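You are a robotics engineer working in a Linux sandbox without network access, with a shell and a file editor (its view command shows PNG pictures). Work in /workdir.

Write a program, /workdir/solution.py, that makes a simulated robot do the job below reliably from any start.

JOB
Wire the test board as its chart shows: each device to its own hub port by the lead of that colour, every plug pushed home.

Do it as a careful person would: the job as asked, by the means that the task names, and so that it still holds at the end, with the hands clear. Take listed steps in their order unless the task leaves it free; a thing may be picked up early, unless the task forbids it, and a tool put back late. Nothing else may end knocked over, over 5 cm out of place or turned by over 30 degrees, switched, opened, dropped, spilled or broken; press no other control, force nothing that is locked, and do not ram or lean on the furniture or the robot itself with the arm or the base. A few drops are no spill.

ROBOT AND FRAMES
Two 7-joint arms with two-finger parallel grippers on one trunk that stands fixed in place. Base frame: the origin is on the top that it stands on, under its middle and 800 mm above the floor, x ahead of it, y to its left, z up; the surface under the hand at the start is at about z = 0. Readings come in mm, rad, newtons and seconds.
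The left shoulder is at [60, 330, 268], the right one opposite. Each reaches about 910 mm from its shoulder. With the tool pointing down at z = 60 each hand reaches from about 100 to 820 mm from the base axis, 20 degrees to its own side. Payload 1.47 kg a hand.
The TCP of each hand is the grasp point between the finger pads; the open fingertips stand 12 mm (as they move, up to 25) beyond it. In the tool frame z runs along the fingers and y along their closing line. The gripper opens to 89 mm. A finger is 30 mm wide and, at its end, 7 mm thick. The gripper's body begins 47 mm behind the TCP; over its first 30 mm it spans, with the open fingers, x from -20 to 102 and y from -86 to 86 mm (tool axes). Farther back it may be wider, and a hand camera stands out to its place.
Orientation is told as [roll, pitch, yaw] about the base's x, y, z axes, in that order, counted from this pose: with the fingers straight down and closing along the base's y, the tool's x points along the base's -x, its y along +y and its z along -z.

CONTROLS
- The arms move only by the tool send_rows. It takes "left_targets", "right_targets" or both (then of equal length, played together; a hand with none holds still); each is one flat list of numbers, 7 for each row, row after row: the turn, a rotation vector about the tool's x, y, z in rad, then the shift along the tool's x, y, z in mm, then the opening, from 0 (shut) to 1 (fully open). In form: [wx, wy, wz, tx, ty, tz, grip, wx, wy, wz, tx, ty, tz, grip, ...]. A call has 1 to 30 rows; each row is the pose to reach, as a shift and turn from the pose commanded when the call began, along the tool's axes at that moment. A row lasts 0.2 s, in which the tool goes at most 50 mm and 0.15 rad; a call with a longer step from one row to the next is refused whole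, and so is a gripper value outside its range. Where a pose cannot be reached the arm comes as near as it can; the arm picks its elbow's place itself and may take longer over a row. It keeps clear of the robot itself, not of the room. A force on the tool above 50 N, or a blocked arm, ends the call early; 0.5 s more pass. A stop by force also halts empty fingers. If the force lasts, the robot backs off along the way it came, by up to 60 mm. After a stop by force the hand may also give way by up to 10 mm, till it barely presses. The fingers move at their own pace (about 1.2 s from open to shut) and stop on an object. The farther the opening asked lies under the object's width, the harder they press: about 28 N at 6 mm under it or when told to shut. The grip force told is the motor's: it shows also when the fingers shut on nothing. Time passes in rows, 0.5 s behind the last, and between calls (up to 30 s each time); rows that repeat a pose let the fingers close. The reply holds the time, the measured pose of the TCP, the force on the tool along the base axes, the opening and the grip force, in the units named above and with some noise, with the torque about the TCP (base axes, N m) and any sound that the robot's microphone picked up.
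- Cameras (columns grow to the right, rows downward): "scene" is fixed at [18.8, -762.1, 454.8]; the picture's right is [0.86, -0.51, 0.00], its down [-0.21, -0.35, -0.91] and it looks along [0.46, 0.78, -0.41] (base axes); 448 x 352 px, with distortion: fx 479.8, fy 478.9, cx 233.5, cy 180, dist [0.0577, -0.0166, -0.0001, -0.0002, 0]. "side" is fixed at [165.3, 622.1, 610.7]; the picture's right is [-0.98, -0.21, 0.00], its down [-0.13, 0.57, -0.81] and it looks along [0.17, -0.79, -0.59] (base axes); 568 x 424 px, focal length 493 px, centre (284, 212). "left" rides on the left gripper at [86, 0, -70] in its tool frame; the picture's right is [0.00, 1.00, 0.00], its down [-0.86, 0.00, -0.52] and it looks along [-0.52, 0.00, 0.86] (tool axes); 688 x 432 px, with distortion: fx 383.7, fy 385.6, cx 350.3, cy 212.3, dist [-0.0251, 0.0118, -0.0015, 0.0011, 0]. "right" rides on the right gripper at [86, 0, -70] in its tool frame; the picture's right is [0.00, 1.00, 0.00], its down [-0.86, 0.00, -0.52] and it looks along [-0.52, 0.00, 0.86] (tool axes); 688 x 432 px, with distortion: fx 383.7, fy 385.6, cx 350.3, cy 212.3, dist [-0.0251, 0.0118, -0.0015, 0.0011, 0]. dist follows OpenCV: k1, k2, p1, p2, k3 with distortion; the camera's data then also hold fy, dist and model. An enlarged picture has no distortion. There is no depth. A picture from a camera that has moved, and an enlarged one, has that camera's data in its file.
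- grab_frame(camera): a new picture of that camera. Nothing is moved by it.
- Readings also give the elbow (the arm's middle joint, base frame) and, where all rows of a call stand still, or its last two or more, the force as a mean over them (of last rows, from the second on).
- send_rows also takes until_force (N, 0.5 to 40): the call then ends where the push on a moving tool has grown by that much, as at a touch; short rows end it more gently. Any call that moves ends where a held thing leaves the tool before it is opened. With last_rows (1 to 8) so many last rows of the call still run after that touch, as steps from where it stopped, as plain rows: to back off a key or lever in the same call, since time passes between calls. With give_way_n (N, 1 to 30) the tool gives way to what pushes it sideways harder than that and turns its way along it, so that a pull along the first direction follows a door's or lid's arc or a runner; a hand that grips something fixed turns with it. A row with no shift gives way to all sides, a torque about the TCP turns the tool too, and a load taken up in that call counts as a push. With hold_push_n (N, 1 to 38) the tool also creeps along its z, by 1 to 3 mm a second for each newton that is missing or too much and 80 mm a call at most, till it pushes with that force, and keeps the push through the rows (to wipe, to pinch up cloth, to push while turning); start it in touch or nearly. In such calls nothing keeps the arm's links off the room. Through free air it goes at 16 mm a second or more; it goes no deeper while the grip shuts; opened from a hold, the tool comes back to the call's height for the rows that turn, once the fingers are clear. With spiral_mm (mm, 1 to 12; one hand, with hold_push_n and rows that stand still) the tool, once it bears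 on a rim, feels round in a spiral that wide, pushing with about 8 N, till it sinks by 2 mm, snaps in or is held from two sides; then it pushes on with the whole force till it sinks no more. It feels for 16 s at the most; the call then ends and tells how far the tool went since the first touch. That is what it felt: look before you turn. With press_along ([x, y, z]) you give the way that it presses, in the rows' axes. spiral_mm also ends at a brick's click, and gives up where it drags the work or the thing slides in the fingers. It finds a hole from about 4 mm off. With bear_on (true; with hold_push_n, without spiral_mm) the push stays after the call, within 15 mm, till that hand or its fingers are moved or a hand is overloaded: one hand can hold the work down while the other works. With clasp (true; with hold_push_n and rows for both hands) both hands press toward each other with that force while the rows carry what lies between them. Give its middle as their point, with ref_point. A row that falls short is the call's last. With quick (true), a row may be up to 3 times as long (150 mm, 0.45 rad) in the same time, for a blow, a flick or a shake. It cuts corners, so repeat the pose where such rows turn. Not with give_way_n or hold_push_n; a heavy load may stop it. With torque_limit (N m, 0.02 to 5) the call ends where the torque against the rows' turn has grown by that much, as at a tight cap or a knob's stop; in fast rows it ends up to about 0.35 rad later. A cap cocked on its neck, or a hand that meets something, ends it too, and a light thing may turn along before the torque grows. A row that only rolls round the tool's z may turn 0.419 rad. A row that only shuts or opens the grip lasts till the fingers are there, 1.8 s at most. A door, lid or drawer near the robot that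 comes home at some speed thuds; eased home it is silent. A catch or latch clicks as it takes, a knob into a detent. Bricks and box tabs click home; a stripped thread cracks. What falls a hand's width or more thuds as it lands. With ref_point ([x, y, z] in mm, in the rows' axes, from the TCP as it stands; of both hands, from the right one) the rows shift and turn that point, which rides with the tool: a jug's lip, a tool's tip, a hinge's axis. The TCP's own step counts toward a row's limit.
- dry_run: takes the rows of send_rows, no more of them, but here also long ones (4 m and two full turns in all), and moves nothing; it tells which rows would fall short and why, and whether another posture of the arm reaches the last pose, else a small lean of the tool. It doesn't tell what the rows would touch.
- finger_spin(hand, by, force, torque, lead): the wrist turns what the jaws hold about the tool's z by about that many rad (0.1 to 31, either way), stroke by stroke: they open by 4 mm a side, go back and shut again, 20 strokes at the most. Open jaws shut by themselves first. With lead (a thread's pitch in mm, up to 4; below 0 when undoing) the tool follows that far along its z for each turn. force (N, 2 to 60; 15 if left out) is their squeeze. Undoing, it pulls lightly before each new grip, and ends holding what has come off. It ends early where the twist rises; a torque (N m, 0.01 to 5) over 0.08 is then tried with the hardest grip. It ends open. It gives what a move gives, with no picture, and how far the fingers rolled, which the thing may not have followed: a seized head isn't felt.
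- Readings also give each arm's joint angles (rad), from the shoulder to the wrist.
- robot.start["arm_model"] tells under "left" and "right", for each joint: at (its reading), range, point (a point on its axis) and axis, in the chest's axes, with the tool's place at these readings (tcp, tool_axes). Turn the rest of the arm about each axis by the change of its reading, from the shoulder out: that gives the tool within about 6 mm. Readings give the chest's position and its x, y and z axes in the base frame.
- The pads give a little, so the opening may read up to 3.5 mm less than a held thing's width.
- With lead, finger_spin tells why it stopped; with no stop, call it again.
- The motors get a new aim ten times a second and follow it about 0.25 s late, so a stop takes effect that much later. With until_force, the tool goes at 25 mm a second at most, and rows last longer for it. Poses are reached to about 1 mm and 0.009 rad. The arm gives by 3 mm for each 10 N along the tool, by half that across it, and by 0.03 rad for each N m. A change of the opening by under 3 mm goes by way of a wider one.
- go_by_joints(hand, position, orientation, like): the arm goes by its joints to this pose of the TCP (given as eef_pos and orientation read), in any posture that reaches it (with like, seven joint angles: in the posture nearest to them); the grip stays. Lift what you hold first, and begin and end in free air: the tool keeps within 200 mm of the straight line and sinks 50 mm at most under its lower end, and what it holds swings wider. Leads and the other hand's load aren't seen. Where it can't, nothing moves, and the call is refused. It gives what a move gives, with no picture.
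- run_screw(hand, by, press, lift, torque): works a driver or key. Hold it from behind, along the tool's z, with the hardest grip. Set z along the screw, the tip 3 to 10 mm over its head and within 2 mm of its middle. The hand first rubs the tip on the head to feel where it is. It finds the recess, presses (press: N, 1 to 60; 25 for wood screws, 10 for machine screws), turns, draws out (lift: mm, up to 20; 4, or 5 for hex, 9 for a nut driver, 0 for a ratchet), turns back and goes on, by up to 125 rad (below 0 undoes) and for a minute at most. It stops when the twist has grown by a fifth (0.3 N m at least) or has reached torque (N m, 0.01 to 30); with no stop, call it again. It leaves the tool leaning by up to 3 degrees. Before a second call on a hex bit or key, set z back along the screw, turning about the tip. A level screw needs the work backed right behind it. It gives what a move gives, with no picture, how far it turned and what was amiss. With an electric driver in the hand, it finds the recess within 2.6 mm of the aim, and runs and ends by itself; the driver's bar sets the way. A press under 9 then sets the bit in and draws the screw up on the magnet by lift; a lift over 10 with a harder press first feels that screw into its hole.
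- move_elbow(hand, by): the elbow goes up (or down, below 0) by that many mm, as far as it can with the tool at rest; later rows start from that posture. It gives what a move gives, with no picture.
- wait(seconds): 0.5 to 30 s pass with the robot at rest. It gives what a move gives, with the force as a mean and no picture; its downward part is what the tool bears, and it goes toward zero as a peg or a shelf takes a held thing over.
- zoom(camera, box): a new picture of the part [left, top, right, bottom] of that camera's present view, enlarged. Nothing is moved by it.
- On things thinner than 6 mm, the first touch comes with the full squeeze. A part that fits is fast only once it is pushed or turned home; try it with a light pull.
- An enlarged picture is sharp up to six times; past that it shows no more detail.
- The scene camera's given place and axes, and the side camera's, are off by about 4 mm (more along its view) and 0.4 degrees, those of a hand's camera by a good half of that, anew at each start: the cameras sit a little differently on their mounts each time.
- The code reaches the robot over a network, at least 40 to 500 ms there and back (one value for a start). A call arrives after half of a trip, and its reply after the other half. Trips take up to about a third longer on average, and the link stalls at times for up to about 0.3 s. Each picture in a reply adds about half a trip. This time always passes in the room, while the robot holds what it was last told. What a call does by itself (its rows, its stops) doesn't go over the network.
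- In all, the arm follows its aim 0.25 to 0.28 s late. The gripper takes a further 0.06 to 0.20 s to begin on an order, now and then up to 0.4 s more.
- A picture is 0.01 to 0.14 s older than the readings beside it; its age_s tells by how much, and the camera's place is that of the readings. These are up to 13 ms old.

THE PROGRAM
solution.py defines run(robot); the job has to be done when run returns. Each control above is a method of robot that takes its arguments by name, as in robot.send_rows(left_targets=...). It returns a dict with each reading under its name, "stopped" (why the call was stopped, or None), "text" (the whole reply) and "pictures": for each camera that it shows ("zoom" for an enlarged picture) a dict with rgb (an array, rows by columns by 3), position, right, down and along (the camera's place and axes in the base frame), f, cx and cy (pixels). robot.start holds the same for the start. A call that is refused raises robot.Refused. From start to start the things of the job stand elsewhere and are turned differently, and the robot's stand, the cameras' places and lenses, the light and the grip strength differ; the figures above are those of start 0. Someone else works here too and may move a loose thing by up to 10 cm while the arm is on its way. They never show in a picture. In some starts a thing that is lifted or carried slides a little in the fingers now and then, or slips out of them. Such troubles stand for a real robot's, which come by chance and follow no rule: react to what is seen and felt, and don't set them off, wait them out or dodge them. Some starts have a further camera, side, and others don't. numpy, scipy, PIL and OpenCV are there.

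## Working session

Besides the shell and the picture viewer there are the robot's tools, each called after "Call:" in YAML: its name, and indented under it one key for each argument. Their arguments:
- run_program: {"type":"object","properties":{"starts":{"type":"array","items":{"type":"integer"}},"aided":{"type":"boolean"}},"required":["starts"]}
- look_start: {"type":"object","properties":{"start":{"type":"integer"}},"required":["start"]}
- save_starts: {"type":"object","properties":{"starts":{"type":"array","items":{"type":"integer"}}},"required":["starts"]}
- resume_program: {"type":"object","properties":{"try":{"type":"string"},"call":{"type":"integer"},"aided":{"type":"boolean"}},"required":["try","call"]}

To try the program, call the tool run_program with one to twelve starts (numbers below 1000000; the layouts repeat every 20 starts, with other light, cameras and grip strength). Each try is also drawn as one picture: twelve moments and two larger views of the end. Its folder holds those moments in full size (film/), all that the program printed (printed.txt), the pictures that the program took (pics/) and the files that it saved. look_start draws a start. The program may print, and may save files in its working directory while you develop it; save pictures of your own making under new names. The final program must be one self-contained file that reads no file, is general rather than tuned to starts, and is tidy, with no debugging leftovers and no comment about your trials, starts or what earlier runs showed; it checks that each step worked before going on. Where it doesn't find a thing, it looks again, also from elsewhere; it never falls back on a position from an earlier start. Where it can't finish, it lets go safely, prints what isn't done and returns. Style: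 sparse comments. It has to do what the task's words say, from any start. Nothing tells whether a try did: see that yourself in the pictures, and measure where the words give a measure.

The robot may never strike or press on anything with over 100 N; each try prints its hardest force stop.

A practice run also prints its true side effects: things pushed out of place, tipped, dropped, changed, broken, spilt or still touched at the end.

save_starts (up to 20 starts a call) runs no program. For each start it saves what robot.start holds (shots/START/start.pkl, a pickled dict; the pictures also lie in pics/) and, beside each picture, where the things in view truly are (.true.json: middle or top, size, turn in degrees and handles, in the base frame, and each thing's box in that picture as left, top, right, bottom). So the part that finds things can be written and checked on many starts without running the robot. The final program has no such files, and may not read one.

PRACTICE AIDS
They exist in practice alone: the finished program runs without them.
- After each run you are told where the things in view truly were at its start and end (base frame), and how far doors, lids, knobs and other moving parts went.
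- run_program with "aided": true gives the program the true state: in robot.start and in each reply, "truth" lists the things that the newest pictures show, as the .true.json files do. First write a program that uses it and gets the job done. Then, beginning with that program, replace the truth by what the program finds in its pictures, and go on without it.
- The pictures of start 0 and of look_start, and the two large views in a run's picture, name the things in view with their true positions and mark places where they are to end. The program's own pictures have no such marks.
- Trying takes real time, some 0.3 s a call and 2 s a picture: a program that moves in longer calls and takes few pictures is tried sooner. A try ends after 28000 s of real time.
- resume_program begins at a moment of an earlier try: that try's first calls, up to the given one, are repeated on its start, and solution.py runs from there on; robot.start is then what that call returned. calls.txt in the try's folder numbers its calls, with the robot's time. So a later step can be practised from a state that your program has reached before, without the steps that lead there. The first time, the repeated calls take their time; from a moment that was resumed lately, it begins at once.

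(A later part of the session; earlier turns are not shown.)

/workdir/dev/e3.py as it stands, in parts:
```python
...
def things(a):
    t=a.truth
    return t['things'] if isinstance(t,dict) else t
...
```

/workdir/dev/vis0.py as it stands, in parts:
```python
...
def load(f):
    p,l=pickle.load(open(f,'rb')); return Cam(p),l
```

View /workdir/v/a.png

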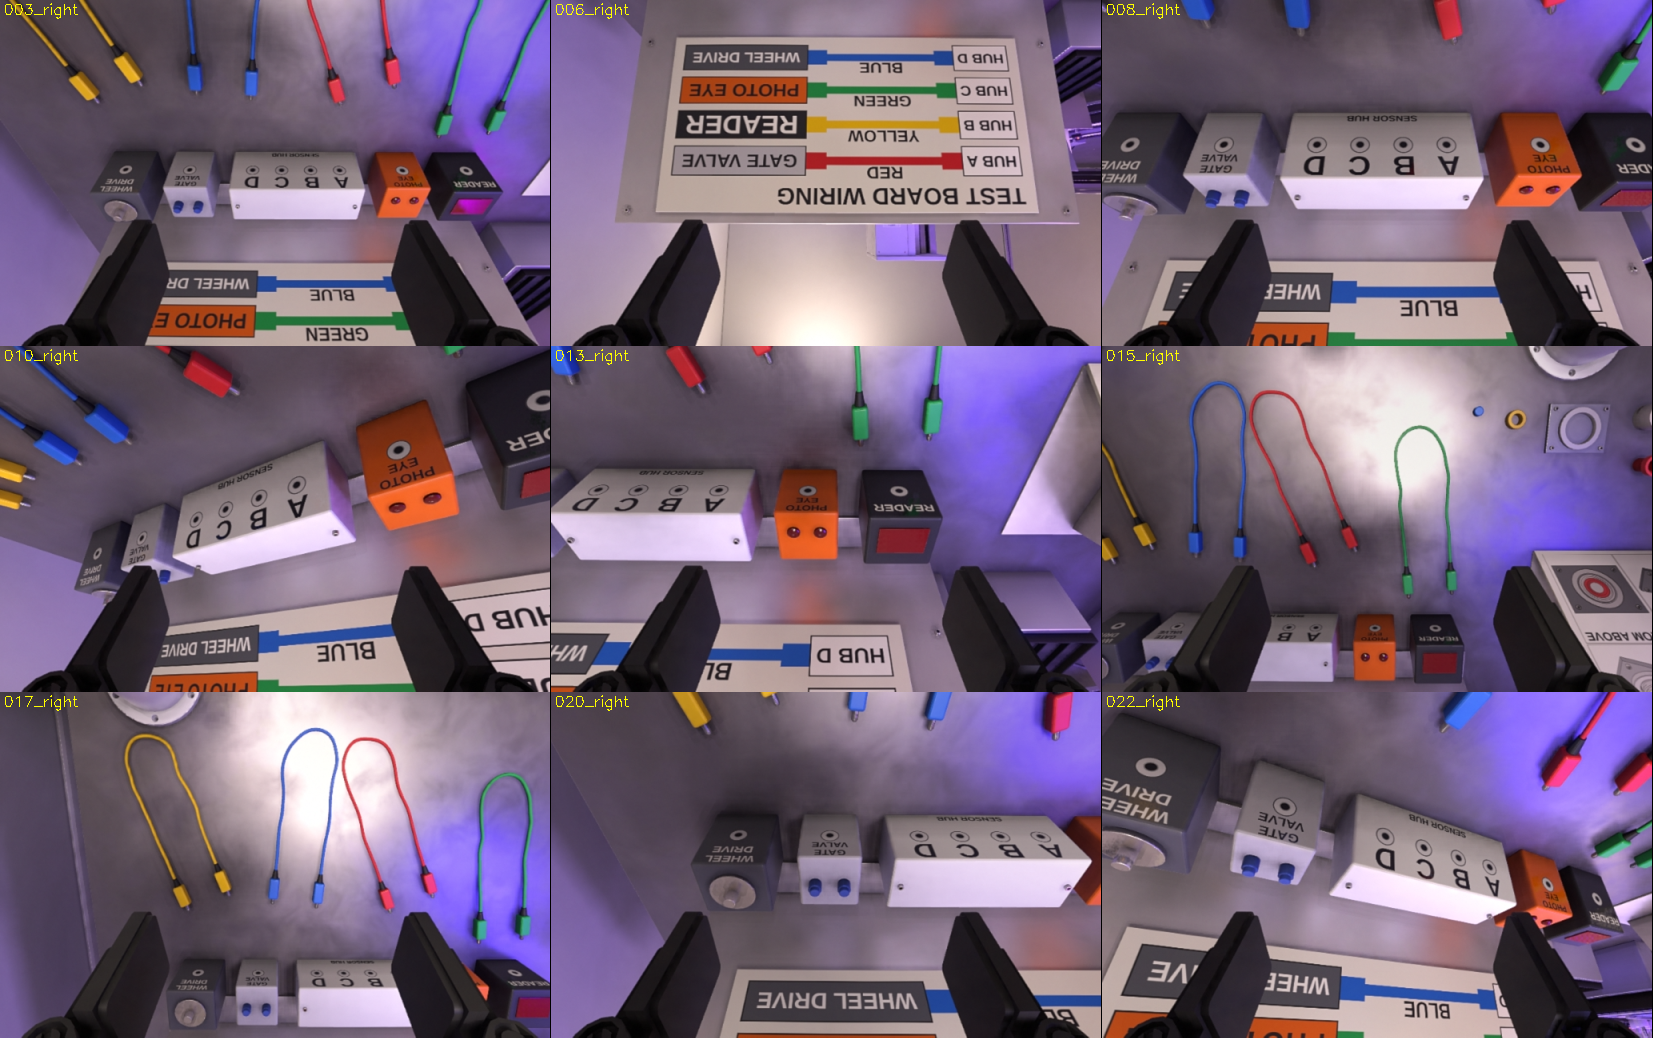

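```bash
cd /workdir; cat runs/003_start0/pics/016_right.json; echo; cat runs/003_start0/pics/017_zoom.json; echo; mkdir -p src; cat > src/a_head.py <<'E'
"""Wires the test board as its chart shows.

The right hand finds the sockets, calibrates its camera on them and reads the chart. Then it takes the
plugs one by one from the table and pushes each home, in an order that keeps loose plugs uncovered.
Lengths are in mm, angles in rad.
"""
import itertools

import cv2
import numpy as np
from scipy import ndimage
from scipy.optimize import least_squares, linear_sum_assignment, minimize
from scipy.spatial import cKDTree
from scipy.spatial.transform import Rotation

UP = np.array([0., 0., 1.])
TOOL_DOWN = np.diag([-1., 1., -1.])
CAMERA_AT = np.array([86., 0., -70.])
CAMERA_TILT = 0.544
FULL_OPENING = 89.
FINGERTIP = 25.
COLOURS = ("red", "yellow", "green", "blue")

# A plug, along its axis from the middle of its body.
HALF_WIDTH, HALF_BODY, PIN_TIP, SLEEVE_END = 7., 15., 25., -27.
LEAD_LENGTH = 410.
HOLE_RADIUS, RING_RADIUS, USUAL_SOCKET_HEIGHT = 3.3, 8.5, 40.


class Trouble(Exception):
    pass


def tool_axes(roll=0., pitch=0., yaw=0.):
    return Rotation.from_euler("xyz", [roll, pitch, yaw]).as_matrix() @ TOOL_DOWN


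def heading(yaw):
    return np.array([np.cos(yaw), np.sin(yaw), 0.])


def wrap(angle):
    return (angle + np.pi) % (2 * np.pi) - np.pi


class View:
    """A hand camera's picture; `mount` is the shift and turn of the camera against its given place."""

    def __init__(self, picture, tool_at, tool, mount=np.zeros(6)):
        self.picture, self.tool_at, self.tool = picture, tool_at, tool
        self.rgb = np.ascontiguousarray(picture["rgb"][..., :3])
        u, _, vt = np.linalg.svd(np.array([picture["right"], picture["down"], picture["along"]], float))
        self.axes = u @ vt @ Rotation.from_rotvec(tool @ mount[3:]).as_matrix().T
        self.at = np.asarray(picture["position"], float) + tool @ mount[:3]
        self.focal = np.array([picture["f"], picture.get("fy", picture["f"])], float)
        self.centre = np.array([picture["cx"], picture["cy"]], float)
        self.dist = np.array(picture.get("dist", np.zeros(5)), float)

    def remounted(self, mount):
        return View(self.picture, self.tool_at, self.tool, mount)

    def project(self, points):
        q = (np.asarray(points, float) - self.at) @ self.axes.T
        depth = np.maximum(q[..., 2], 1.)
        x, y = np.clip(q[..., 0] / depth, -2, 2), np.clip(q[..., 1] / depth, -2, 2)
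        k1, k2, p1, p2, k3 = self.dist
        r = x * x + y * y
        gain = 1 + r * (k1 + r * (k2 + r * k3))
        bent = [x * gain + 2 * p1 * x * y + p2 * (r + 2 * x * x), y * gain + 2 * p2 * x * y + p1 * (r + 2 * y * y)]
        return np.stack(bent, -1) * self.focal + self.centre

    def rays(self, pixels):
        flat = (np.asarray(pixels, float).reshape(-1, 1, 2) - self.centre) / self.focal
        flat = cv2.undistortPoints(flat, np.eye(3), self.dist).reshape(-1, 2)
        return np.c_[flat, np.ones(len(flat))] @ self.axes

    def at_height(self, pixels, z):
        rays = self.rays(pixels)
        return self.at + rays * ((z - self.at[2]) / rays[:, 2:])

    def sees(self, points, margin=0.):
        pixels = self.project(points)
        size = np.array(self.rgb.shape[1::-1]) - 1.
        return np.all((pixels >= margin) & (pixels <= size - margin), -1)

    def sample(self, points, image=None):
        """The picture, or an image of its size, at a 2D array of points in space."""
        pixels = self.project(points).astype(np.float32)
        return cv2.remap(self.rgb if image is None else image, pixels[..., 0], pixels[..., 1], cv2.INTER_LINEAR)

    def box_round(self, points):
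        pixels = self.project(points)
        size = self.rgb.shape[1::-1]
        return [int(v) for v in np.r_[np.clip(pixels.min(0), 0, size), np.clip(pixels.max(0), 0, size)]]


def upright_plane(middle, yaw, half_width, below, above, step):
    """Points of an upright plane that faces against `yaw`, laid out as one sees it from the front."""
    right = np.arange(-half_width, half_width + step / 2, step)
    up = np.arange(above, -below - step / 2, -step)
    return middle - right[None, :, None] * heading(yaw + np.pi / 2) + up[:, None, None] * UP


def brightness(rgb):
    return rgb.astype(np.float32) @ np.array([.35, .5, .15], np.float32)


def peaks(score, least, spacing):
    rows, cols = np.nonzero((score == ndimage.maximum_filter(score, spacing)) & (score > least))
    order = np.argsort(-score[rows, cols])
    return rows[order], cols[order]

E
cat > src/b_board.py <<'E'

def socket_likeness(grey, step):
    """Correlation of a front view with a dark hole in a light ring."""
    n = int(RING_RADIUS / step) + 1
    radius = np.hypot(*np.mgrid[-n:n + 1, -n:n + 1]) * step
    weight = (radius < RING_RADIUS - 1.2) / np.maximum(radius, HOLE_RADIUS)
    weight = (weight / weight.sum()).astype(np.float32)
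    pattern = np.clip((radius - HOLE_RADIUS) / 2.4 + .5, 0, 1)
    pattern -= (pattern * weight).sum()
    pattern /= np.sqrt((pattern ** 2 * weight).sum())
    mean = cv2.filter2D(grey, -1, weight)
    spread = np.maximum(cv2.filter2D(grey * grey, -1, weight) - mean ** 2, 0) + (.1 * mean + 2) ** 2
    return cv2.filter2D(grey, -1, (pattern * weight).astype(np.float32)) / np.sqrt(spread)


def find_socket_row(view):
    """Rough places of the best straight row of sockets, from left to right."""
    best, best_total = np.zeros((0, 3)), 0.
    for ahead in (215., 245., 280., 320., 365.):
        middle = np.array([view.at[0] + ahead, view.at[1], USUAL_SOCKET_HEIGHT])
        plane = upright_plane(middle, 0., 420., 110., 90., .7)
        score = socket_likeness(brightness(view.sample(plane)), .7) * view.sees(plane, 6)
        rows, cols = (index[:30] for index in peaks(score, .55, 25))
        if len(rows) < 4:
            continue
        spots = view.at_height(view.project(plane[rows, cols]), USUAL_SOCKET_HEIGHT)
        for a, b in itertools.combinations(spots, 2):
            run = b - a
            if abs(run[1]) < 100 or abs(run[0]) > .6 * abs(run[1]):
                continue
            on_line = np.nonzero(abs((spots - a) @ np.cross(UP, run)) < 3 * np.linalg.norm(run))[0][:8]
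            total = (score[rows, cols][on_line] - .4).sum()
            if total > best_total:
                best, best_total = spots[on_line], total
    return best[np.argsort(-best[:, 1])]


def sight_socket(view, near, yaw, reach=11.):
    """The pixel of the socket that lies near the given point, or None."""
    step = .25
    plane = upright_plane(near, yaw, reach + 9, reach + 9, reach + 9, step)
    score = socket_likeness(brightness(view.sample(plane)), step)
    edge = int(9 / step)
    inner = score[edge:-edge, edge:-edge]
    row, col = np.array(np.unravel_index(inner.argmax(), inner.shape)) + edge
    if score[row, col] < .7 or not view.sees(plane[row - 30:row + 31:30, col - 30:col + 31:30], 1).all():
        return None
    top = np.clip(score[row - 4:row + 5, col - 4:col + 5] - score[row, col] + .04, 0, None)
    return view.project((plane[row - 4:row + 5, col - 4:col + 5] * top[..., None]).sum((0, 1)) / top.sum())


def row_yaw(sockets):
    run = sockets[0] - sockets[-1]
    return float(np.arctan2(-run[0], run[1]))


def adjust(views, sockets, mount):
    """Fits the sockets' places and the camera's mount to all sightings; also gives their mean miss in px."""
    yaw = row_yaw(sockets)
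    sightings = []
    for view in views:
        pixels = [sight_socket(view.remounted(mount), socket, yaw) for socket in sockets]
        seen = [i for i, pixel in enumerate(pixels) if pixel is not None]
        if seen:
            sightings.append((view, seen, np.array([pixels[i] for i in seen])))
    counts = np.bincount([i for _, seen, _ in sightings for i in seen], minlength=len(sockets))

    def misses(values):
        places = values[6:].reshape(-1, 3)
        return [(view.remounted(values[:6]).project(places[seen]) - pixels).ravel() for view, seen, pixels in sightings]

    def residuals(values):
        places = values[6:].reshape(-1, 3)
        off_row = places - places.mean(0)
        return np.r_[np.concatenate(misses(values)) / .25, values[:3] / 2.5, values[3:6] / .005,
                     off_row @ heading(row_yaw(places)) / .5, off_row[:, 2] / .5, (places - sockets).ravel() / 50]

    if not sightings:
        return sockets, mount, counts, np.inf
    scale = np.r_[np.ones(3), np.full(3, .003), np.ones(sockets.size)]
    fit = least_squares(residuals, np.r_[mount, sockets.ravel()], x_scale=scale, loss="soft_l1", f_scale=2.).x
    return fit[6:].reshape(-1, 3), fit[:6], counts, float(np.abs(np.concatenate(misses(fit))).mean())


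def hub_ports(sockets):
    """Indices of the four sockets that stand closest together."""
    first = min(range(len(sockets) - 3), key=lambda i: np.linalg.norm(sockets[i + 3] - sockets[i]))
    return list(range(first, first + 4))


def last_letter(grey):
    """The rightmost letter in a front view of dark print, scaled to a square."""
    ink = grey < (np.percentile(grey, 3) + np.percentile(grey, 80)) / 2
    labels, _ = ndimage.label(ink, np.ones((3, 3)))
    letters = [(rows, cols) for rows, cols in ndimage.find_objects(labels)
               if .3 * len(grey) < rows.stop - rows.start < .95 * len(grey)
               and .5 < (cols.stop - cols.start) / (rows.stop - rows.start) < 1.3]
    if not letters:
        raise Trouble("a port's letter can't be read")
    letter = cv2.resize(grey[max(letters, key=lambda box: box[1].start)], (20, 20), interpolation=cv2.INTER_AREA)
    letter = cv2.GaussianBlur(letter, (0, 0), 1.)
    return (letter - letter.mean()) / letter.std()


def tone(patch, white):
    """Lightness and warmth of a patch against a white one."""
    logs = np.log(np.median(patch.reshape(-1, 3), 0) + 8.) - np.log(np.median(white.reshape(-1, 3), 0) + 8.)
    return np.array([logs.mean(), logs[0] - logs[2]])


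def chart_rows(view, sockets):
    """For each colour, the two ends of its line on the chart, on a plane behind the sockets."""
    yaw = row_yaw(sockets)
    plane = upright_plane(sockets.mean(0) + 90 * heading(yaw), yaw, 300., -50., 380., 1.)
    shares = colour_shares(view.sample(plane))
    rows = {}
    for colour, share in zip(COLOURS, shares):
        labels, _ = ndimage.label(ndimage.binary_opening(share > .5, np.ones((2, 9))))
        lines = [(r, c) for r, c in ndimage.find_objects(labels) if c.stop - c.start > 5.5 * (r.stop - r.start)
                 and c.stop - c.start > 80]
        if lines:
            r, c = max(lines, key=lambda box: box[1].stop - box[1].start)
            rows[colour] = plane[(r.start + r.stop) // 2, [c.start, c.stop - 1]]
    if len(rows) < len(COLOURS) or np.ptp([(ends - sockets[0]) @ heading(yaw + np.pi / 2)
                                           for ends in rows.values()], axis=0).max() > 8:
        raise Trouble("the chart's four lines aren't all in view")
    return rows


def read_chart(rows, chart_view, letters_view, hub_view, row_view, sockets):
    """For each colour, the indices of its hub port and of its device's socket."""
    yaw = row_yaw(sockets)
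    left = heading(yaw + np.pi / 2)
    ports = hub_ports(sockets)
    devices = [i for i in range(len(sockets)) if i not in ports]
    on_hub = [last_letter(brightness(hub_view.sample(upright_plane(sockets[i] + 21 * UP, yaw, 15, 11.5, 11.5, .25))))
              for i in ports]
    face = lambda i: row_view.sample(upright_plane(sockets[i] - 17 * UP, yaw, 14, 4, 4, 1.))
    device_tones = [tone(face(i), np.stack([face(p) for p in ports])) for i in devices]
    port_cost, device_cost = [], []
    for colour in COLOURS:
        start, end = rows[colour]
        unit = np.linalg.norm(end - start) / 130
        label = upright_plane(start + 22 * unit * left, yaw, 19 * unit, 11 * unit, 11 * unit, .25)
        letter = last_letter(brightness(letters_view.sample(label)))
        port_cost.append([1 - (letter * other).mean() for other in on_hub])
        tag = chart_view.sample(upright_plane(end - 60 * unit * left, yaw, 55 * unit, 12 * unit, 12 * unit, 1.))
        tag_tone = tone(tag, chart_view.sample(label[::4, ::4]))
        device_cost.append([((tag_tone - other) ** 2).sum() for other in device_tones])
    port_of, device_of = (linear_sum_assignment(np.array(cost))[1] for cost in (port_cost, device_cost))
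    if max(port_cost[row][port] for row, port in enumerate(port_of)) > .45:
        raise Trouble("the chart's letters don't match the hub's")
    return {colour: (ports[p], devices[d]) for colour, p, d in zip(COLOURS, port_of, device_of)}

E
cat > dev/off.py <<'E'
import sys,glob,json,os,pickle
sys.path.insert(0,'/workdir')
src=''.join(open(f).read() for f in sorted(glob.glob('/workdir/src/*.py')))
exec(compile(src,'sol','exec'))
M=np.array([[0,1,0],[-np.cos(.544),0,-np.sin(.544)],[-np.sin(.544),0,np.cos(.544)]])
def loadpic(f,mount=np.zeros(6)):
    p=json.load(open(f[:-4]+'.json')); p['rgb']=cv2.imread(f)[:,:,::-1].copy()
    A=np.array([p['right'],p['down'],p['along']]); T=A.T@M
    return View(p,np.array(p['position'])-T@CAMERA_AT,T,mount)
def pics(d): return [f for f in sorted(glob.glob(d+'/pics/*.png')) if '000_' not in f]
def save(name,im): cv2.imwrite('/workdir/v/'+name+'.png',np.ascontiguousarray(im[...,::-1]) if im.ndim==3 else im)
np.set_printoptions(suppress=True,precision=2,linewidth=200)
E
cat > dev/t2.py <<'E'
exec(open('dev/off.py').read())
import time
for d in sorted(glob.glob('runs/005_*')):
    V=[loadpic(f) for f in pics(d)]
    t=time.time(); S=find_socket_row(V[0]); print(d,len(S),S[:,0],S[:,1],time.time()-t)
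    if len(S)<8: continue
    vs=[V[i] for i in (0,2,3,4,7,8)]
    m=np.zeros(6)
    for k in range(2):
        S,m,c,e=adjust(vs,S,m)
    print('   ',S.mean(0),S[:,1],m[:3],m[3:]*1000,c,round(e,3),round(row_yaw(S),4),time.time()-t)
    pickle.dump((S,m),open(d+'/cal.pkl','wb'))
E
python3 dev/t2.py
```

```text
{"position": [302.8, -265.8, 157.9], "right": [0.142, 0.9898, 0.0027], "down": [0.85, -0.1233, 0.5121], "along": [0.5073, -0.0704, -0.8589], "f": 383.7, "cx": 350.3, "cy": 212.3, "fy": 385.6, "dist": [-0.0251, 0.0118, -0.0015, 0.0011, 0], "model": "radial", "age_s": 0.034}
{"position": [302.8, -265.8, 157.9], "right": [0.1419, 0.9899, 0.0024], "down": [0.8498, -0.1229, 0.5125], "along": [0.5076, -0.0707, -0.8586], "f": 1034.7, "cx": 345.1, "cy": -20.7, "age_s": 0.045}
runs/005_start1 8 [453.53 453.53 452.88 452.88 452.88 452.88 452.88 452.23] [ 164.01   79.22   -2.99  -40.81  -78.64 -116.46 -198.98 -282.4 ] 1.0376148223876953
    [453.8  -59.45  39.99] [ 165.63   80.65   -2.44  -40.49  -78.49 -116.5  -199.53 -284.44] [ 1.23  0.45 -2.31] [ 1.71 -0.78 -0.96] [4 5 6 6 6 6 5 5] 0.102 -0.0013 2.573119878768921
runs/005_start13 8 [455.87 455.87 455.87 455.87 456.44 455.87 455.87 455.87] [ 218.47  133.54   50.41   12.46  -25.37  -63.44 -145.96 -230.29] 0.9350740909576416
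    [454.79 -10.64  39.31] [ 213.89  129.19   46.33    8.38  -29.59  -67.56 -150.47 -235.32] [ 3.11 -2.67  0.44] [ 4.04 -3.14  1.2 ] [3 5 5 6 6 6 6 5] 0.168 0.0017 2.462963581085205
runs/005_start14 8 [457.   457.54 457.54 457.54 457.54 457.54 457.54 457.54] [  65.85  -19.22 -102.85 -141.4  -179.36 -217.91 -301.54 -386.95] 1.1292619705200195
    [ 455.78 -160.17   39.75] [  64.86  -20.16 -103.17 -141.22 -179.23 -217.24 -300.19 -385.03] [-0.62  0.11  1.29] [0.14 3.19 0.69] [4 4 5 6 6 6 6 3] 0.05 -0.0005 3.060771942138672
runs/005_start16 8 [453.54 453.54 453.54 453.54 453.54 453.54 453.54 453.54] [ 111.43   27.35  -55.41  -92.85 -130.29 -167.73 -249.83 -333.91] 1.0056939125061035
    [ 454.39 -111.47   40.07] [ 113.58   28.55  -54.45  -92.45 -130.46 -168.46 -251.51 -336.53] [ 1.44 -0.22 -3.52] [-0.28 -0.24 -0.15] [4 4 4 5 5 6 6 6] 0.057 0.0005 2.7743992805480957
runs/005_start17 8 [454.69 454.12 454.12 454.12 454.12 454.12 453.55 453.55] [ 159.17   74.54   -8.39  -46.25  -84.11 -121.97 -205.24 -291.  ] 1.1787149906158447
    [454.71 -61.31  40.8 ] [ 163.64   78.83   -4.24  -42.28  -80.29 -118.32 -201.39 -286.46] [-0.56  0.07 -0.31] [-7.23 -1.06 -5.98] [4 5 6 6 6 6 5 5] 0.154 0.0021 3.0344722270965576
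runs/005_start3 8 [457.05 457.05 457.05 457.05 456.39 456.39 456.39 456.39] [ 164.98   79.1    -4.02  -42.81  -80.9  -118.9  -202.51 -288.19] 1.0148377418518066
    [454.48 -61.07  40.24] [ 164.11   79.08   -4.05  -42.09  -80.11 -118.15 -201.18 -286.21] [-0.54  1.07  0.48] [ 0.65  3.83 -0.37] [3 5 6 6 6 6 5 5] 0.121 -0.0006 2.584197998046875
runs/005_start5 8 [457.03 457.03 457.03 457.03 457.03 457.03 457.03 457.03] [ 168.32   82.5    -0.27  -38.61  -76.35 -114.69 -197.47 -282.07] 1.0703938007354736
    [453.77 -60.2   41.79] [ 165.1    80.1    -3.1   -41.17  -79.22 -117.28 -200.41 -285.62] [ 1.51 -0.13 -3.79] [3.97 4.04 4.75] [3 5 6 6 6 6 5 5] 0.154 -0.0011 2.7403218746185303
runs/005_start9 8 [452.89 452.89 452.89 452.89 452.89 452.89 452.25 452.25] [ 166.65   80.62   -2.67  -40.9   -79.13 -116.68 -200.38 -285.52] 0.9979310035705566
    [455.93 -60.27  40.45] [ 164.48   79.85   -3.23  -41.24  -79.26 -117.27 -200.29 -285.24] [-2.81 -0.14  2.03] [ 1.65 -3.07 -1.49] [3 5 6 6 6 6 5 5] 0.107 0.0011 2.4172308444976807
```

```bash
cd /workdir; cat > dev/t3.py <<'E'
exec(open('dev/off.py').read())
C={'red':(255,0,0),'green':(0,255,0),'blue':(0,160,255),'yellow':(255,255,0)}
im=np.zeros((700,700,3),np.uint8); H=np.zeros((700,700))
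pts=[]
def xy(c):
    c=c.astype(float)+0; m=c.max(-1)+15
    return np.clip((350+330*(c[...,0]-c[...,1])/m).astype(int),0,699), np.clip((350-330*(c[...,1]-c[...,2])/m).astype(int),0,699)
for i in range(20):
    fs=[f'shots/{i}/pics/000_{c}.png' for c in('left','right')]+[f for d in glob.glob(f'runs/005_start{i}') for f in pics(d)]
    T={}
    for f in glob.glob(f'shots/{i}/pics/*.true.json'):
        for t in json.load(open(f))['things']: T[(t['name'],tuple(t['centre']))]=t
    for f in fs:
        v=loadpic(f); rgb=cv2.GaussianBlur(v.rgb,(0,0),.8)
        for t in T.values():
            if 'plug' in t['name']:
                u=heading(np.radians(t['yaw']+90))
                for s in(-5,0,5,10):
                    P=np.array(t['centre'])+u*s+[0,0,3]
                    if v.sees(P,3):
                        a,b=v.project(P).astype(int)
                        if b<270: pts.append((t['name'].split()[0],rgb[b,a]))
        vv,uu=np.mgrid[0:270:2,0:688:2]; P=v.at_height(np.c_[uu.ravel(),vv.ravel()],0)
        ok=(P[:,0]<445)&(P[:,0]>60)&(abs(P[:,1]+50)<380)
        a,b=xy(rgb[vv.ravel(),uu.ravel()][ok]); np.add.at(H,(b,a),1)
im[:]=np.clip(np.log1p(cv2.GaussianBlur(H,(0,0),1))*45,0,255)[...,None]
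for n,c in pts:
    a,b=xy(c); cv2.circle(im,(int(a),int(b)),1,C[n],-1)
for k in range(-10,11):
    cv2.line(im,(350+33*k,347),(350+33*k,353),(255,0,255)); cv2.line(im,(347,350+33*k),(353,350+33*k),(255,0,255))
save('a',im)
E
python3 dev/t3.py
```

```text
(no output)
```

View /workdir/v/a.png

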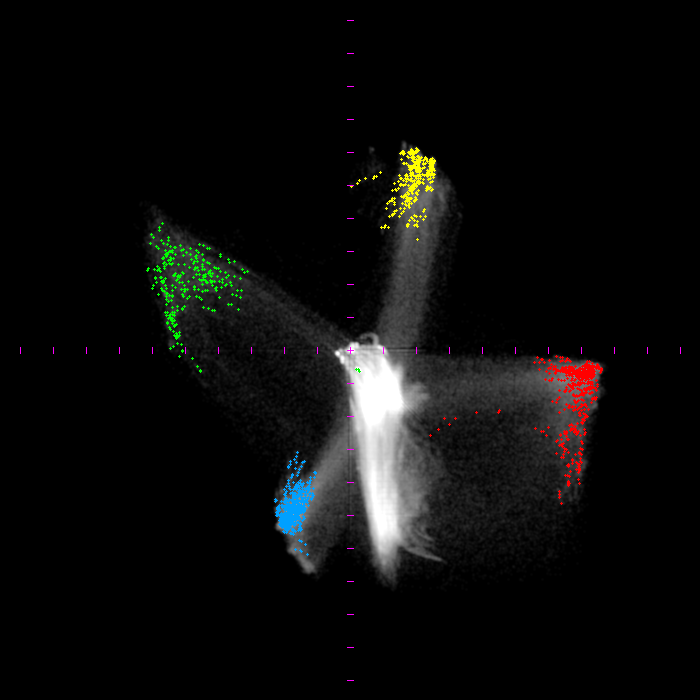

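```bash
cd /workdir; cat > src/c_table.py <<'E'

def ramp(value, low, high):
    return np.clip((value - low) / (high - low), 0, 1)


def colour_shares(rgb):
    """How much each pixel shows of each lead colour."""
    smooth = cv2.GaussianBlur(rgb.astype(np.float32), (0, 0), .7)
    top = smooth.max(-1) + 15
    rg, gb = (smooth[..., 0] - smooth[..., 1]) / top, (smooth[..., 1] - smooth[..., 2]) / top
    red = ramp(rg, .2, .55) * ramp(gb, .2, .1)
    yellow = ramp(gb, .02, .36) * ramp(rg, .44, .34) * ramp(rg, -.2, -.1)
    green = ramp(rg, 0., -.34) * ramp(gb - rg, -.05, .1)
    blue = ramp(rg, .05, -.11) * ramp(gb, -.1, -.3) * ramp(rg - gb, .03, .13)
    # Green on a violet table has a blue fringe.
    blue *= 1 - cv2.dilate(ramp(green, .2, .5), np.ones((5, 5)))
    return np.stack([red, yellow, green, blue])


def inside_hull(outline, pixels):
    """How much of each pixel lies within the convex hull of the outline."""
    hull = cv2.convexHull(outline.astype(np.float32))[:, 0]
    edges = np.roll(hull, -1, 0) - hull
    normals = edges[:, ::-1] * np.float32([1, -1]) / np.maximum(np.hypot(*edges.T), 1e-6)[:, None]
    return np.clip(.5 - (pixels @ normals.T - (hull * normals).sum(1)).max(1) / 1.5, 0, 1)


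def box_corners(low, high):
    return np.array(list(itertools.product(*zip(low, high))), float)


def rod(start, start_radius, end, end_radius):
    turns = np.linspace(0, 2 * np.pi, 12, endpoint=False)
    return np.concatenate([np.c_[np.full(12, x), radius * np.cos(turns), radius * np.sin(turns)]
                           for x, radius in ((start, start_radius), (end, end_radius))])


BODY = np.concatenate([box_corners(-half, half) for half in [HALF_BODY, HALF_WIDTH, HALF_WIDTH] - 1.1 * (1 - np.eye(3))])
SLEEVE = rod(-HALF_BODY, 5.2, SLEEVE_END, 3.4)
CABLE_STUB = rod(SLEEVE_END, 2.2, SLEEVE_END - 9, 2.2)


class Plug:
    """A plug by the middle of its body; `rise` lifts the pin."""

    def __init__(self, colour, at, yaw, rise=0., match=0.):
        self.colour, self.at, self.yaw, self.rise, self.match = colour, np.array(at, float), wrap(yaw), rise, match
        along = heading(yaw) * np.cos(rise) + UP * np.sin(rise)
        self.axes = np.array([along, heading(yaw + np.pi / 2), UP * np.cos(rise) - heading(yaw) * np.sin(rise)])

    def place(self, points):
        return self.at + np.asarray(points, float) @ self.axes

    def point(self, along):
        return self.at + along * self.axes[0]


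class ColourView:
    """A view's lead colours, and which of its pixels the fingers leave free."""

    def __init__(self, view, opening):
        self.view, self.shares = view, colour_shares(view.rgb)
        self.free = np.ones(view.rgb.shape[:2], np.float32)
        reach = FINGERTIP if opening < 60 else 14.
        for side in (-1, 1):
            finger = box_corners([-16, side * opening / 2, -40], [17, side * (opening / 2 + 12), reach])
            links = box_corners([-16, side * opening / 2, -40], [17, side * (opening / 2 + 40), reach - 40])
            outline = view.project(view.tool_at + np.r_[finger, links] @ view.tool.T)
            cv2.fillConvexPoly(self.free, cv2.convexHull(outline.astype(np.int32)), 0.)

    def blank(self, plug):
        """Takes a known plug out of what is left to explain."""
        outline = self.view.project(plug.place(box_corners([SLEEVE_END + 3, -8.5, -8.5], [HALF_BODY + 2, 8.5, 8.5])))
        cv2.fillConvexPoly(self.free, cv2.convexHull(outline.round().astype(np.int32)), 0.)

    def matcher(self, near, slack):
        """A function that tells how well a plug's outline fits the picture, and the weight of its verdict."""
        view, index = self.view, COLOURS.index(near.colour)
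        left, top, right, bottom = view.box_round(near.at + box_corners([-38 - slack] * 2 + [-8], [38 + slack] * 2 + [10]))
        scale = view.focal[0] / np.linalg.norm(near.at - view.at)
        stride = max(1, int(scale / 1.3))
        rows, cols = (grid.ravel() for grid in np.mgrid[top:bottom:stride, left:right:stride])
        shares = self.shares[:, rows, cols]
        vote = (2 * shares[index] - 1) * (1 - np.delete(shares, index, 0).max(0)) * self.free[rows, cols]
        pixels = np.c_[cols, rows].astype(np.float32) / stride

        def match(plug):
            outline = view.project(plug.place(np.r_[BODY, SLEEVE, CABLE_STUB])) / stride
            close = np.all((pixels > outline.min(0) - 1) & (pixels < outline.max(0) + 1), 1)
            body, sleeve, cable = (inside_hull(part, pixels[close]) for part in np.split(outline, 3))
            if (view.at - plug.point(-HALF_BODY)) @ plug.axes[0] < 0:
                body = body * (1 - sleeve)
            return float(np.maximum(body, cable) @ vote[close]) / full

        full = inside_hull(view.project(near.place(BODY)) / stride, pixels).sum() + 1
        return match, float(view.sees(near.at, 5) and self.free[tuple(view.project(near.at)[::-1].astype(int))])


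def fit_plug(looks, near, any_yaw=False, slack=8.):
    """The plug pose near the given one that fits the looks best; it is taken to lie flat unless they object."""
    matchers = [match for match, weight in (look.matcher(near, slack) for look in looks) if weight]
    if not matchers:
        return Plug(near.colour, near.at, near.yaw)

    def pose(values):
        return Plug(near.colour, values[:3], values[3] / 15)

    def match(values):
        return np.mean([matcher(pose(values)) for matcher in matchers])

    def cost(values):
        lift = values[2] - HALF_WIDTH
        return (.02 if len(matchers) == 1 or lift < 0 else .002) * abs(lift) - match(values)

    def refine(start, budget):
        simplex = np.r_[[start], start + 2.5 * np.eye(4)]
        return minimize(cost, start, method="Nelder-Mead",
                        options=dict(initial_simplex=simplex, xatol=.15, fatol=.002, maxfev=budget))

    starts = [np.r_[near.at, 15 * near.yaw]]
    if any_yaw:
        best = min((np.r_[near.at, 15 * yaw] for yaw in np.arange(-np.pi, np.pi, np.pi / 12)), key=cost)
        starts = [best, best + [0, 0, 0, 15 * np.pi]]
    best = refine(min((refine(start, 50) for start in starts), key=lambda fit: fit.fun).x, 120).x
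    return Plug(near.colour, best[:3], best[3] / 15, match=match(best))


class Table:
    """What lies in front of the board: loose plugs, points of the cables, and small things."""

    def __init__(self, looks, board, seated):
        self.origin = board.middle[:2] - [440, 480]
        self.shape = (500, 960)
        self.cells = np.dstack([np.moveaxis(np.indices(self.shape), 0, -1) + self.origin, np.zeros(self.shape)])
        self.in_front = board.gap(self.cells) > 3
        self.looks = looks
        for look in looks:
            for plug in seated:
                look.blank(plug)
        self.plugs = [plug for colour in COLOURS for plug in
                      self.find_plugs(colour, 2 - sum(plug.colour == colour for plug in seated))]
        for look in looks:
            for plug in self.plugs:
                look.blank(plug)
        self.cables, self.things = {}, []
        for colour in COLOURS:
            self.trace(colour)

    def flat(self, look, image):
        return look.view.sample(self.cells, image)

    def lifted(self, flat, view, z):
        """A picture laid flat on the table, as it would lie at height z."""
        gain = view.at[2] / (view.at[2] - z)
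        foot = (view.at[:2] - self.origin)[::-1]
        warp = np.c_[gain * np.eye(2), (1 - gain) * foot]
        return cv2.warpAffine(flat, warp, self.shape[::-1], flags=cv2.INTER_LINEAR | cv2.WARP_INVERSE_MAP)

    def layers(self, colour, blur, heights):
        """For each height, how well all looks agree that the colour is there."""
        index, flats = COLOURS.index(colour), []
        for look in self.looks:
            share = cv2.GaussianBlur(self.flat(look, look.shares[index] * look.free), (0, 0), blur)
            known = look.free * (1 - np.delete(look.shares, index, 0).max(0))
            flats.append(np.dstack([np.log(share + .04), cv2.erode(self.flat(look, known), np.ones((3, 3)))]))
        for z in heights:
            stack = np.array([self.lifted(flat, look.view, z) for flat, look in zip(flats, self.looks)])
            witnesses = stack[..., 1].sum(0)
            agreed = np.exp((stack[..., 0] * stack[..., 1]).sum(0) / (witnesses + 1e-6))
            yield agreed * self.in_front * (witnesses > (.5 if z < 10 else 1.5))

    def find_plugs(self, colour, wanted):
        if not wanted:
            return []
        heights = (9., 22., 36.)
        thick = np.array(list(self.layers(colour, 3.5, heights))) - np.float32([0, .03, .06])[:, None, None]
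        level, thick = thick.argmax(0), cv2.GaussianBlur(thick.max(0), (0, 0), 2.5)
        found = []
        for row, col in list(zip(*peaks(thick, .45, 15)))[:wanted + 3]:
            near = Plug(colour, self.cells[row, col] + (heights[level[row, col]] - 2) * UP, 0.)
            if all(np.linalg.norm((near.at - other.at)[:2]) > 12 for other in found):
                found.append(fit_plug(self.looks, near, any_yaw=True))
            if sum(plug.match > .8 for plug in found) >= wanted:
                break
        kept = []
        for plug in sorted(found, key=lambda plug: -plug.match):
            if plug.match > .45 and all(np.linalg.norm((plug.at - other.at)[:2]) > 12 for other in kept):
                kept.append(plug)
        return kept[:wanted]

    def trace(self, colour):
        best, height = np.zeros(self.shape, np.float32), np.zeros(self.shape, np.float32)
        heights = np.arange(2., 60., 3.)
        for z, layer in zip(heights, self.layers(colour, 1.4, heights)):
            layer = layer * (1 - .002 * z)
            height[layer > best] = z
            best = np.maximum(best, layer)
        found = best > .36
        labels, count = ndimage.label(ndimage.binary_dilation(found, iterations=8))
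        for label, box in enumerate(ndimage.find_objects(labels), 1):
            part = found[box] & (labels[box] == label)
            spots = self.cells[box][part]
            if np.ptp(spots, axis=0).max() < 34 and ndimage.distance_transform_edt(part).max() > 4.2:
                self.things.append(spots.mean(0))
                found[box] &= ~part
        ridge = found & (best > .9 * cv2.dilate(best, np.ones((5, 5))))
        self.cables[colour] = self.cells[ridge] + height[ridge][:, None] * UP


class Board:
    def __init__(self, sockets):
        self.sockets, self.yaw, self.middle = sockets, row_yaw(sockets), sockets.mean(0)
        self.inward, self.left = heading(self.yaw), heading(self.yaw + np.pi / 2)

    def gap(self, points):
        return (self.middle - points) @ self.inward

    def home(self, colour, socket):
        return Plug(colour, self.sockets[socket] - HALF_BODY * self.inward, self.yaw)

E
cat > dev/draw.py <<'E'
def draw_table(T,k=1):
    ims=[]
    im=T.flat(T.looks[len(T.looks)//2],T.looks[len(T.looks)//2].view.rgb)//2
    im=cv2.resize(im,None,fx=k,fy=k)
    C={'red':(255,0,0),'green':(0,255,0),'blue':(0,160,255),'yellow':(255,255,0)}
    px=lambda P: tuple(int(round(v*k)) for v in (P[:2]-T.origin)[::-1])
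    for c,P in T.cables.items():
        for p in P:
            w=min(1,p[2]/40); x,y=px(p); im[y,x]=np.array(C[c])*(1-w)+255*w
    for p in T.plugs:
        cv2.polylines(im,[np.array([px(q) for q in p.place([[-15,-7,0],[15,-7,0],[25,0,0],[15,7,0],[-15,7,0]])])],True,C[p.colour])
        cv2.putText(im,'%.2f z%.0f'%(p.match,p.at[2]),px(p.point(35)),0,.35,(255,255,255))
    for t in T.things: cv2.circle(im,px(t),12*k,(255,0,255))
    return im
E
cat > dev/t4.py <<'E'
exec(open('dev/off.py').read()); exec(open('dev/draw.py').read())
import time
ims=[]
for d in sorted(glob.glob('runs/005_*')):
    i=int(d.split('start')[1])
    if i in(14,16): continue
    S,m=pickle.load(open(d+'/cal.pkl','rb')); V=[loadpic(f,m) for f in pics(d)]
    rows=chart_rows(V[1],S); print(read_chart(rows,V[1],V[1],V[2],V[0],S))
    t=time.time(); T=Table([ColourView(V[k],89) for k in(5,6,0)],Board(S),[]); print(d,time.time()-t,T.things)
    tr={}
    for f in glob.glob(f'shots/{i}/pics/*.true.json'):
        for t in json.load(open(f))['things']: tr[(t['name'],tuple(t['centre']))]=t
    out=[]
    for p in T.plugs:
        t=min((t for t in tr.values() if t['name']==p.colour+' plug'),key=lambda t:np.linalg.norm(p.at-t['centre']))
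        out.append('%s %.2f %s %.0f'%(p.colour[0],p.match,np.round(p.point(-1)-t['centre']).astype(int),np.degrees(wrap(p.yaw-np.radians(t['yaw']+90)))))
    print('  ',' | '.join(out)); ims.append(draw_table(T)[20:470,100:850])
save('a',np.vstack([np.hstack(ims[k:k+2]) for k in(0,2,4)]))
E
python3 dev/t4.py
```

```text
{'red': (2, 6), 'yellow': (3, 0), 'green': (4, 1), 'blue': (5, 7)}
runs/005_start1 11.746484518051147 [array([400.1 , 402.85,   0.  ]), array([170.64, 266.81,   0.  ]), array([160.88, 216.23,   0.  ])]
   r 0.90 [-2  0  2] 0 | r 0.89 [-2  0  2] 1 | y 1.00 [-1  0  1] -1 | y 0.92 [-1  0  0] -1 | g 0.80 [-2  0  1] -0 | g 0.70 [-2  0  1] -0 | b 0.86 [-2  0  1] -0 | b 0.84 [-1  0  2] 0
{'red': (2, 6), 'yellow': (3, 0), 'green': (4, 1), 'blue': (5, 7)}
runs/005_start13 12.502387762069702 [array([403.82, 456.4 ,   0.  ]), array([170.84, 315.31,   0.  ]), array([160.97, 265.33,   0.  ])]
   r 0.96 [-1  0  0] 1 | r 0.91 [0 0 0] 1 | y 0.87 [0 0 0] 0 | y 0.83 [0 0 0] 0 | g 0.66 [-2 -1  0] 0 | g 0.66 [-1 -1  0] 2 | b 0.93 [ 0 -1  0] -0 | b 0.88 [-1 -1  0] -0
{'red': (2, 6), 'yellow': (3, 0), 'green': (4, 1), 'blue': (5, 7)}
runs/005_start17 13.643630266189575 [array([400.27, 402.83,   0.  ]), array([171.34, 265.52,   0.  ]), array([161.3 , 215.19,   0.  ])]
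   r 0.90 [-1 -1  3] 1 | r 0.89 [-1 -2  3] 1 | y 0.96 [ 0 -2  1] 0 | y 0.89 [ 0 -2  1] -0 | g 0.75 [ 0 -1  1] 0 | g 0.73 [ 0 -1  1] -0 | b 1.05 [ 0 -1  0] 0 | b 0.97 [ 0 -1  1] 0
{'red': (2, 6), 'yellow': (3, 0), 'green': (4, 1), 'blue': (5, 7)}
runs/005_start3 10.847610712051392 [array([400.87, 401.86,   0.  ]), array([171.03, 266.2 ,   0.  ]), array([160.87, 215.66,   0.  ])]
   r 0.89 [-1 -1  2] 0 | r 0.88 [-2 -1  3] 1 | y 1.01 [ 0 -1  0] -1 | y 0.98 [-1 -1  1] -1 | g 0.86 [-1 -1  1] -0 | g 0.86 [ 0 -1  1] 0 | b 1.01 [-1 -2  1] -0 | b 0.97 [ 0 -1  1] -1
{'red': (2, 6), 'yellow': (3, 7), 'green': (4, 1), 'blue': (5, 0)}
runs/005_start5 10.428316593170166 [array([402.25, 403.42,   0.  ]), array([171.38, 267.96,   0.  ]), array([161.27, 217.28,   0.  ])]
   r 0.96 [-2  0  4] -0 | r 0.89 [-2  0  4] 1 | y 0.97 [-1  0  2] -0 | y 0.96 [-1  0  3] -0 | g 0.80 [-2 -1  4] 0 | g 0.63 [-1 -1  4] 1 | b 0.89 [-1  0  3] 0 | b 0.83 [-1  0  4] 0
{'red': (2, 6), 'yellow': (3, 0), 'green': (4, 1), 'blue': (5, 7)}
runs/005_start9 9.136976718902588 [array([399.84, 402.77,   0.  ]), array([171.56, 265.98,   0.  ]), array([ 374.18, -154.07,    0.  ]), array([161.73, 215.49,   0.  ])]
   r 0.95 [0 0 2] 1 | r 0.92 [0 0 2] 0 | y 0.90 [1 0 1] 1 | y 0.83 [0 0 2] -0 | g 0.77 [ 0 -1  2] 1 | g 0.69 [ 0 -1  1] 0 | b 0.83 [ 0 -1  2] 0 | b 0.82 [ 0 -1  1] 0
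```

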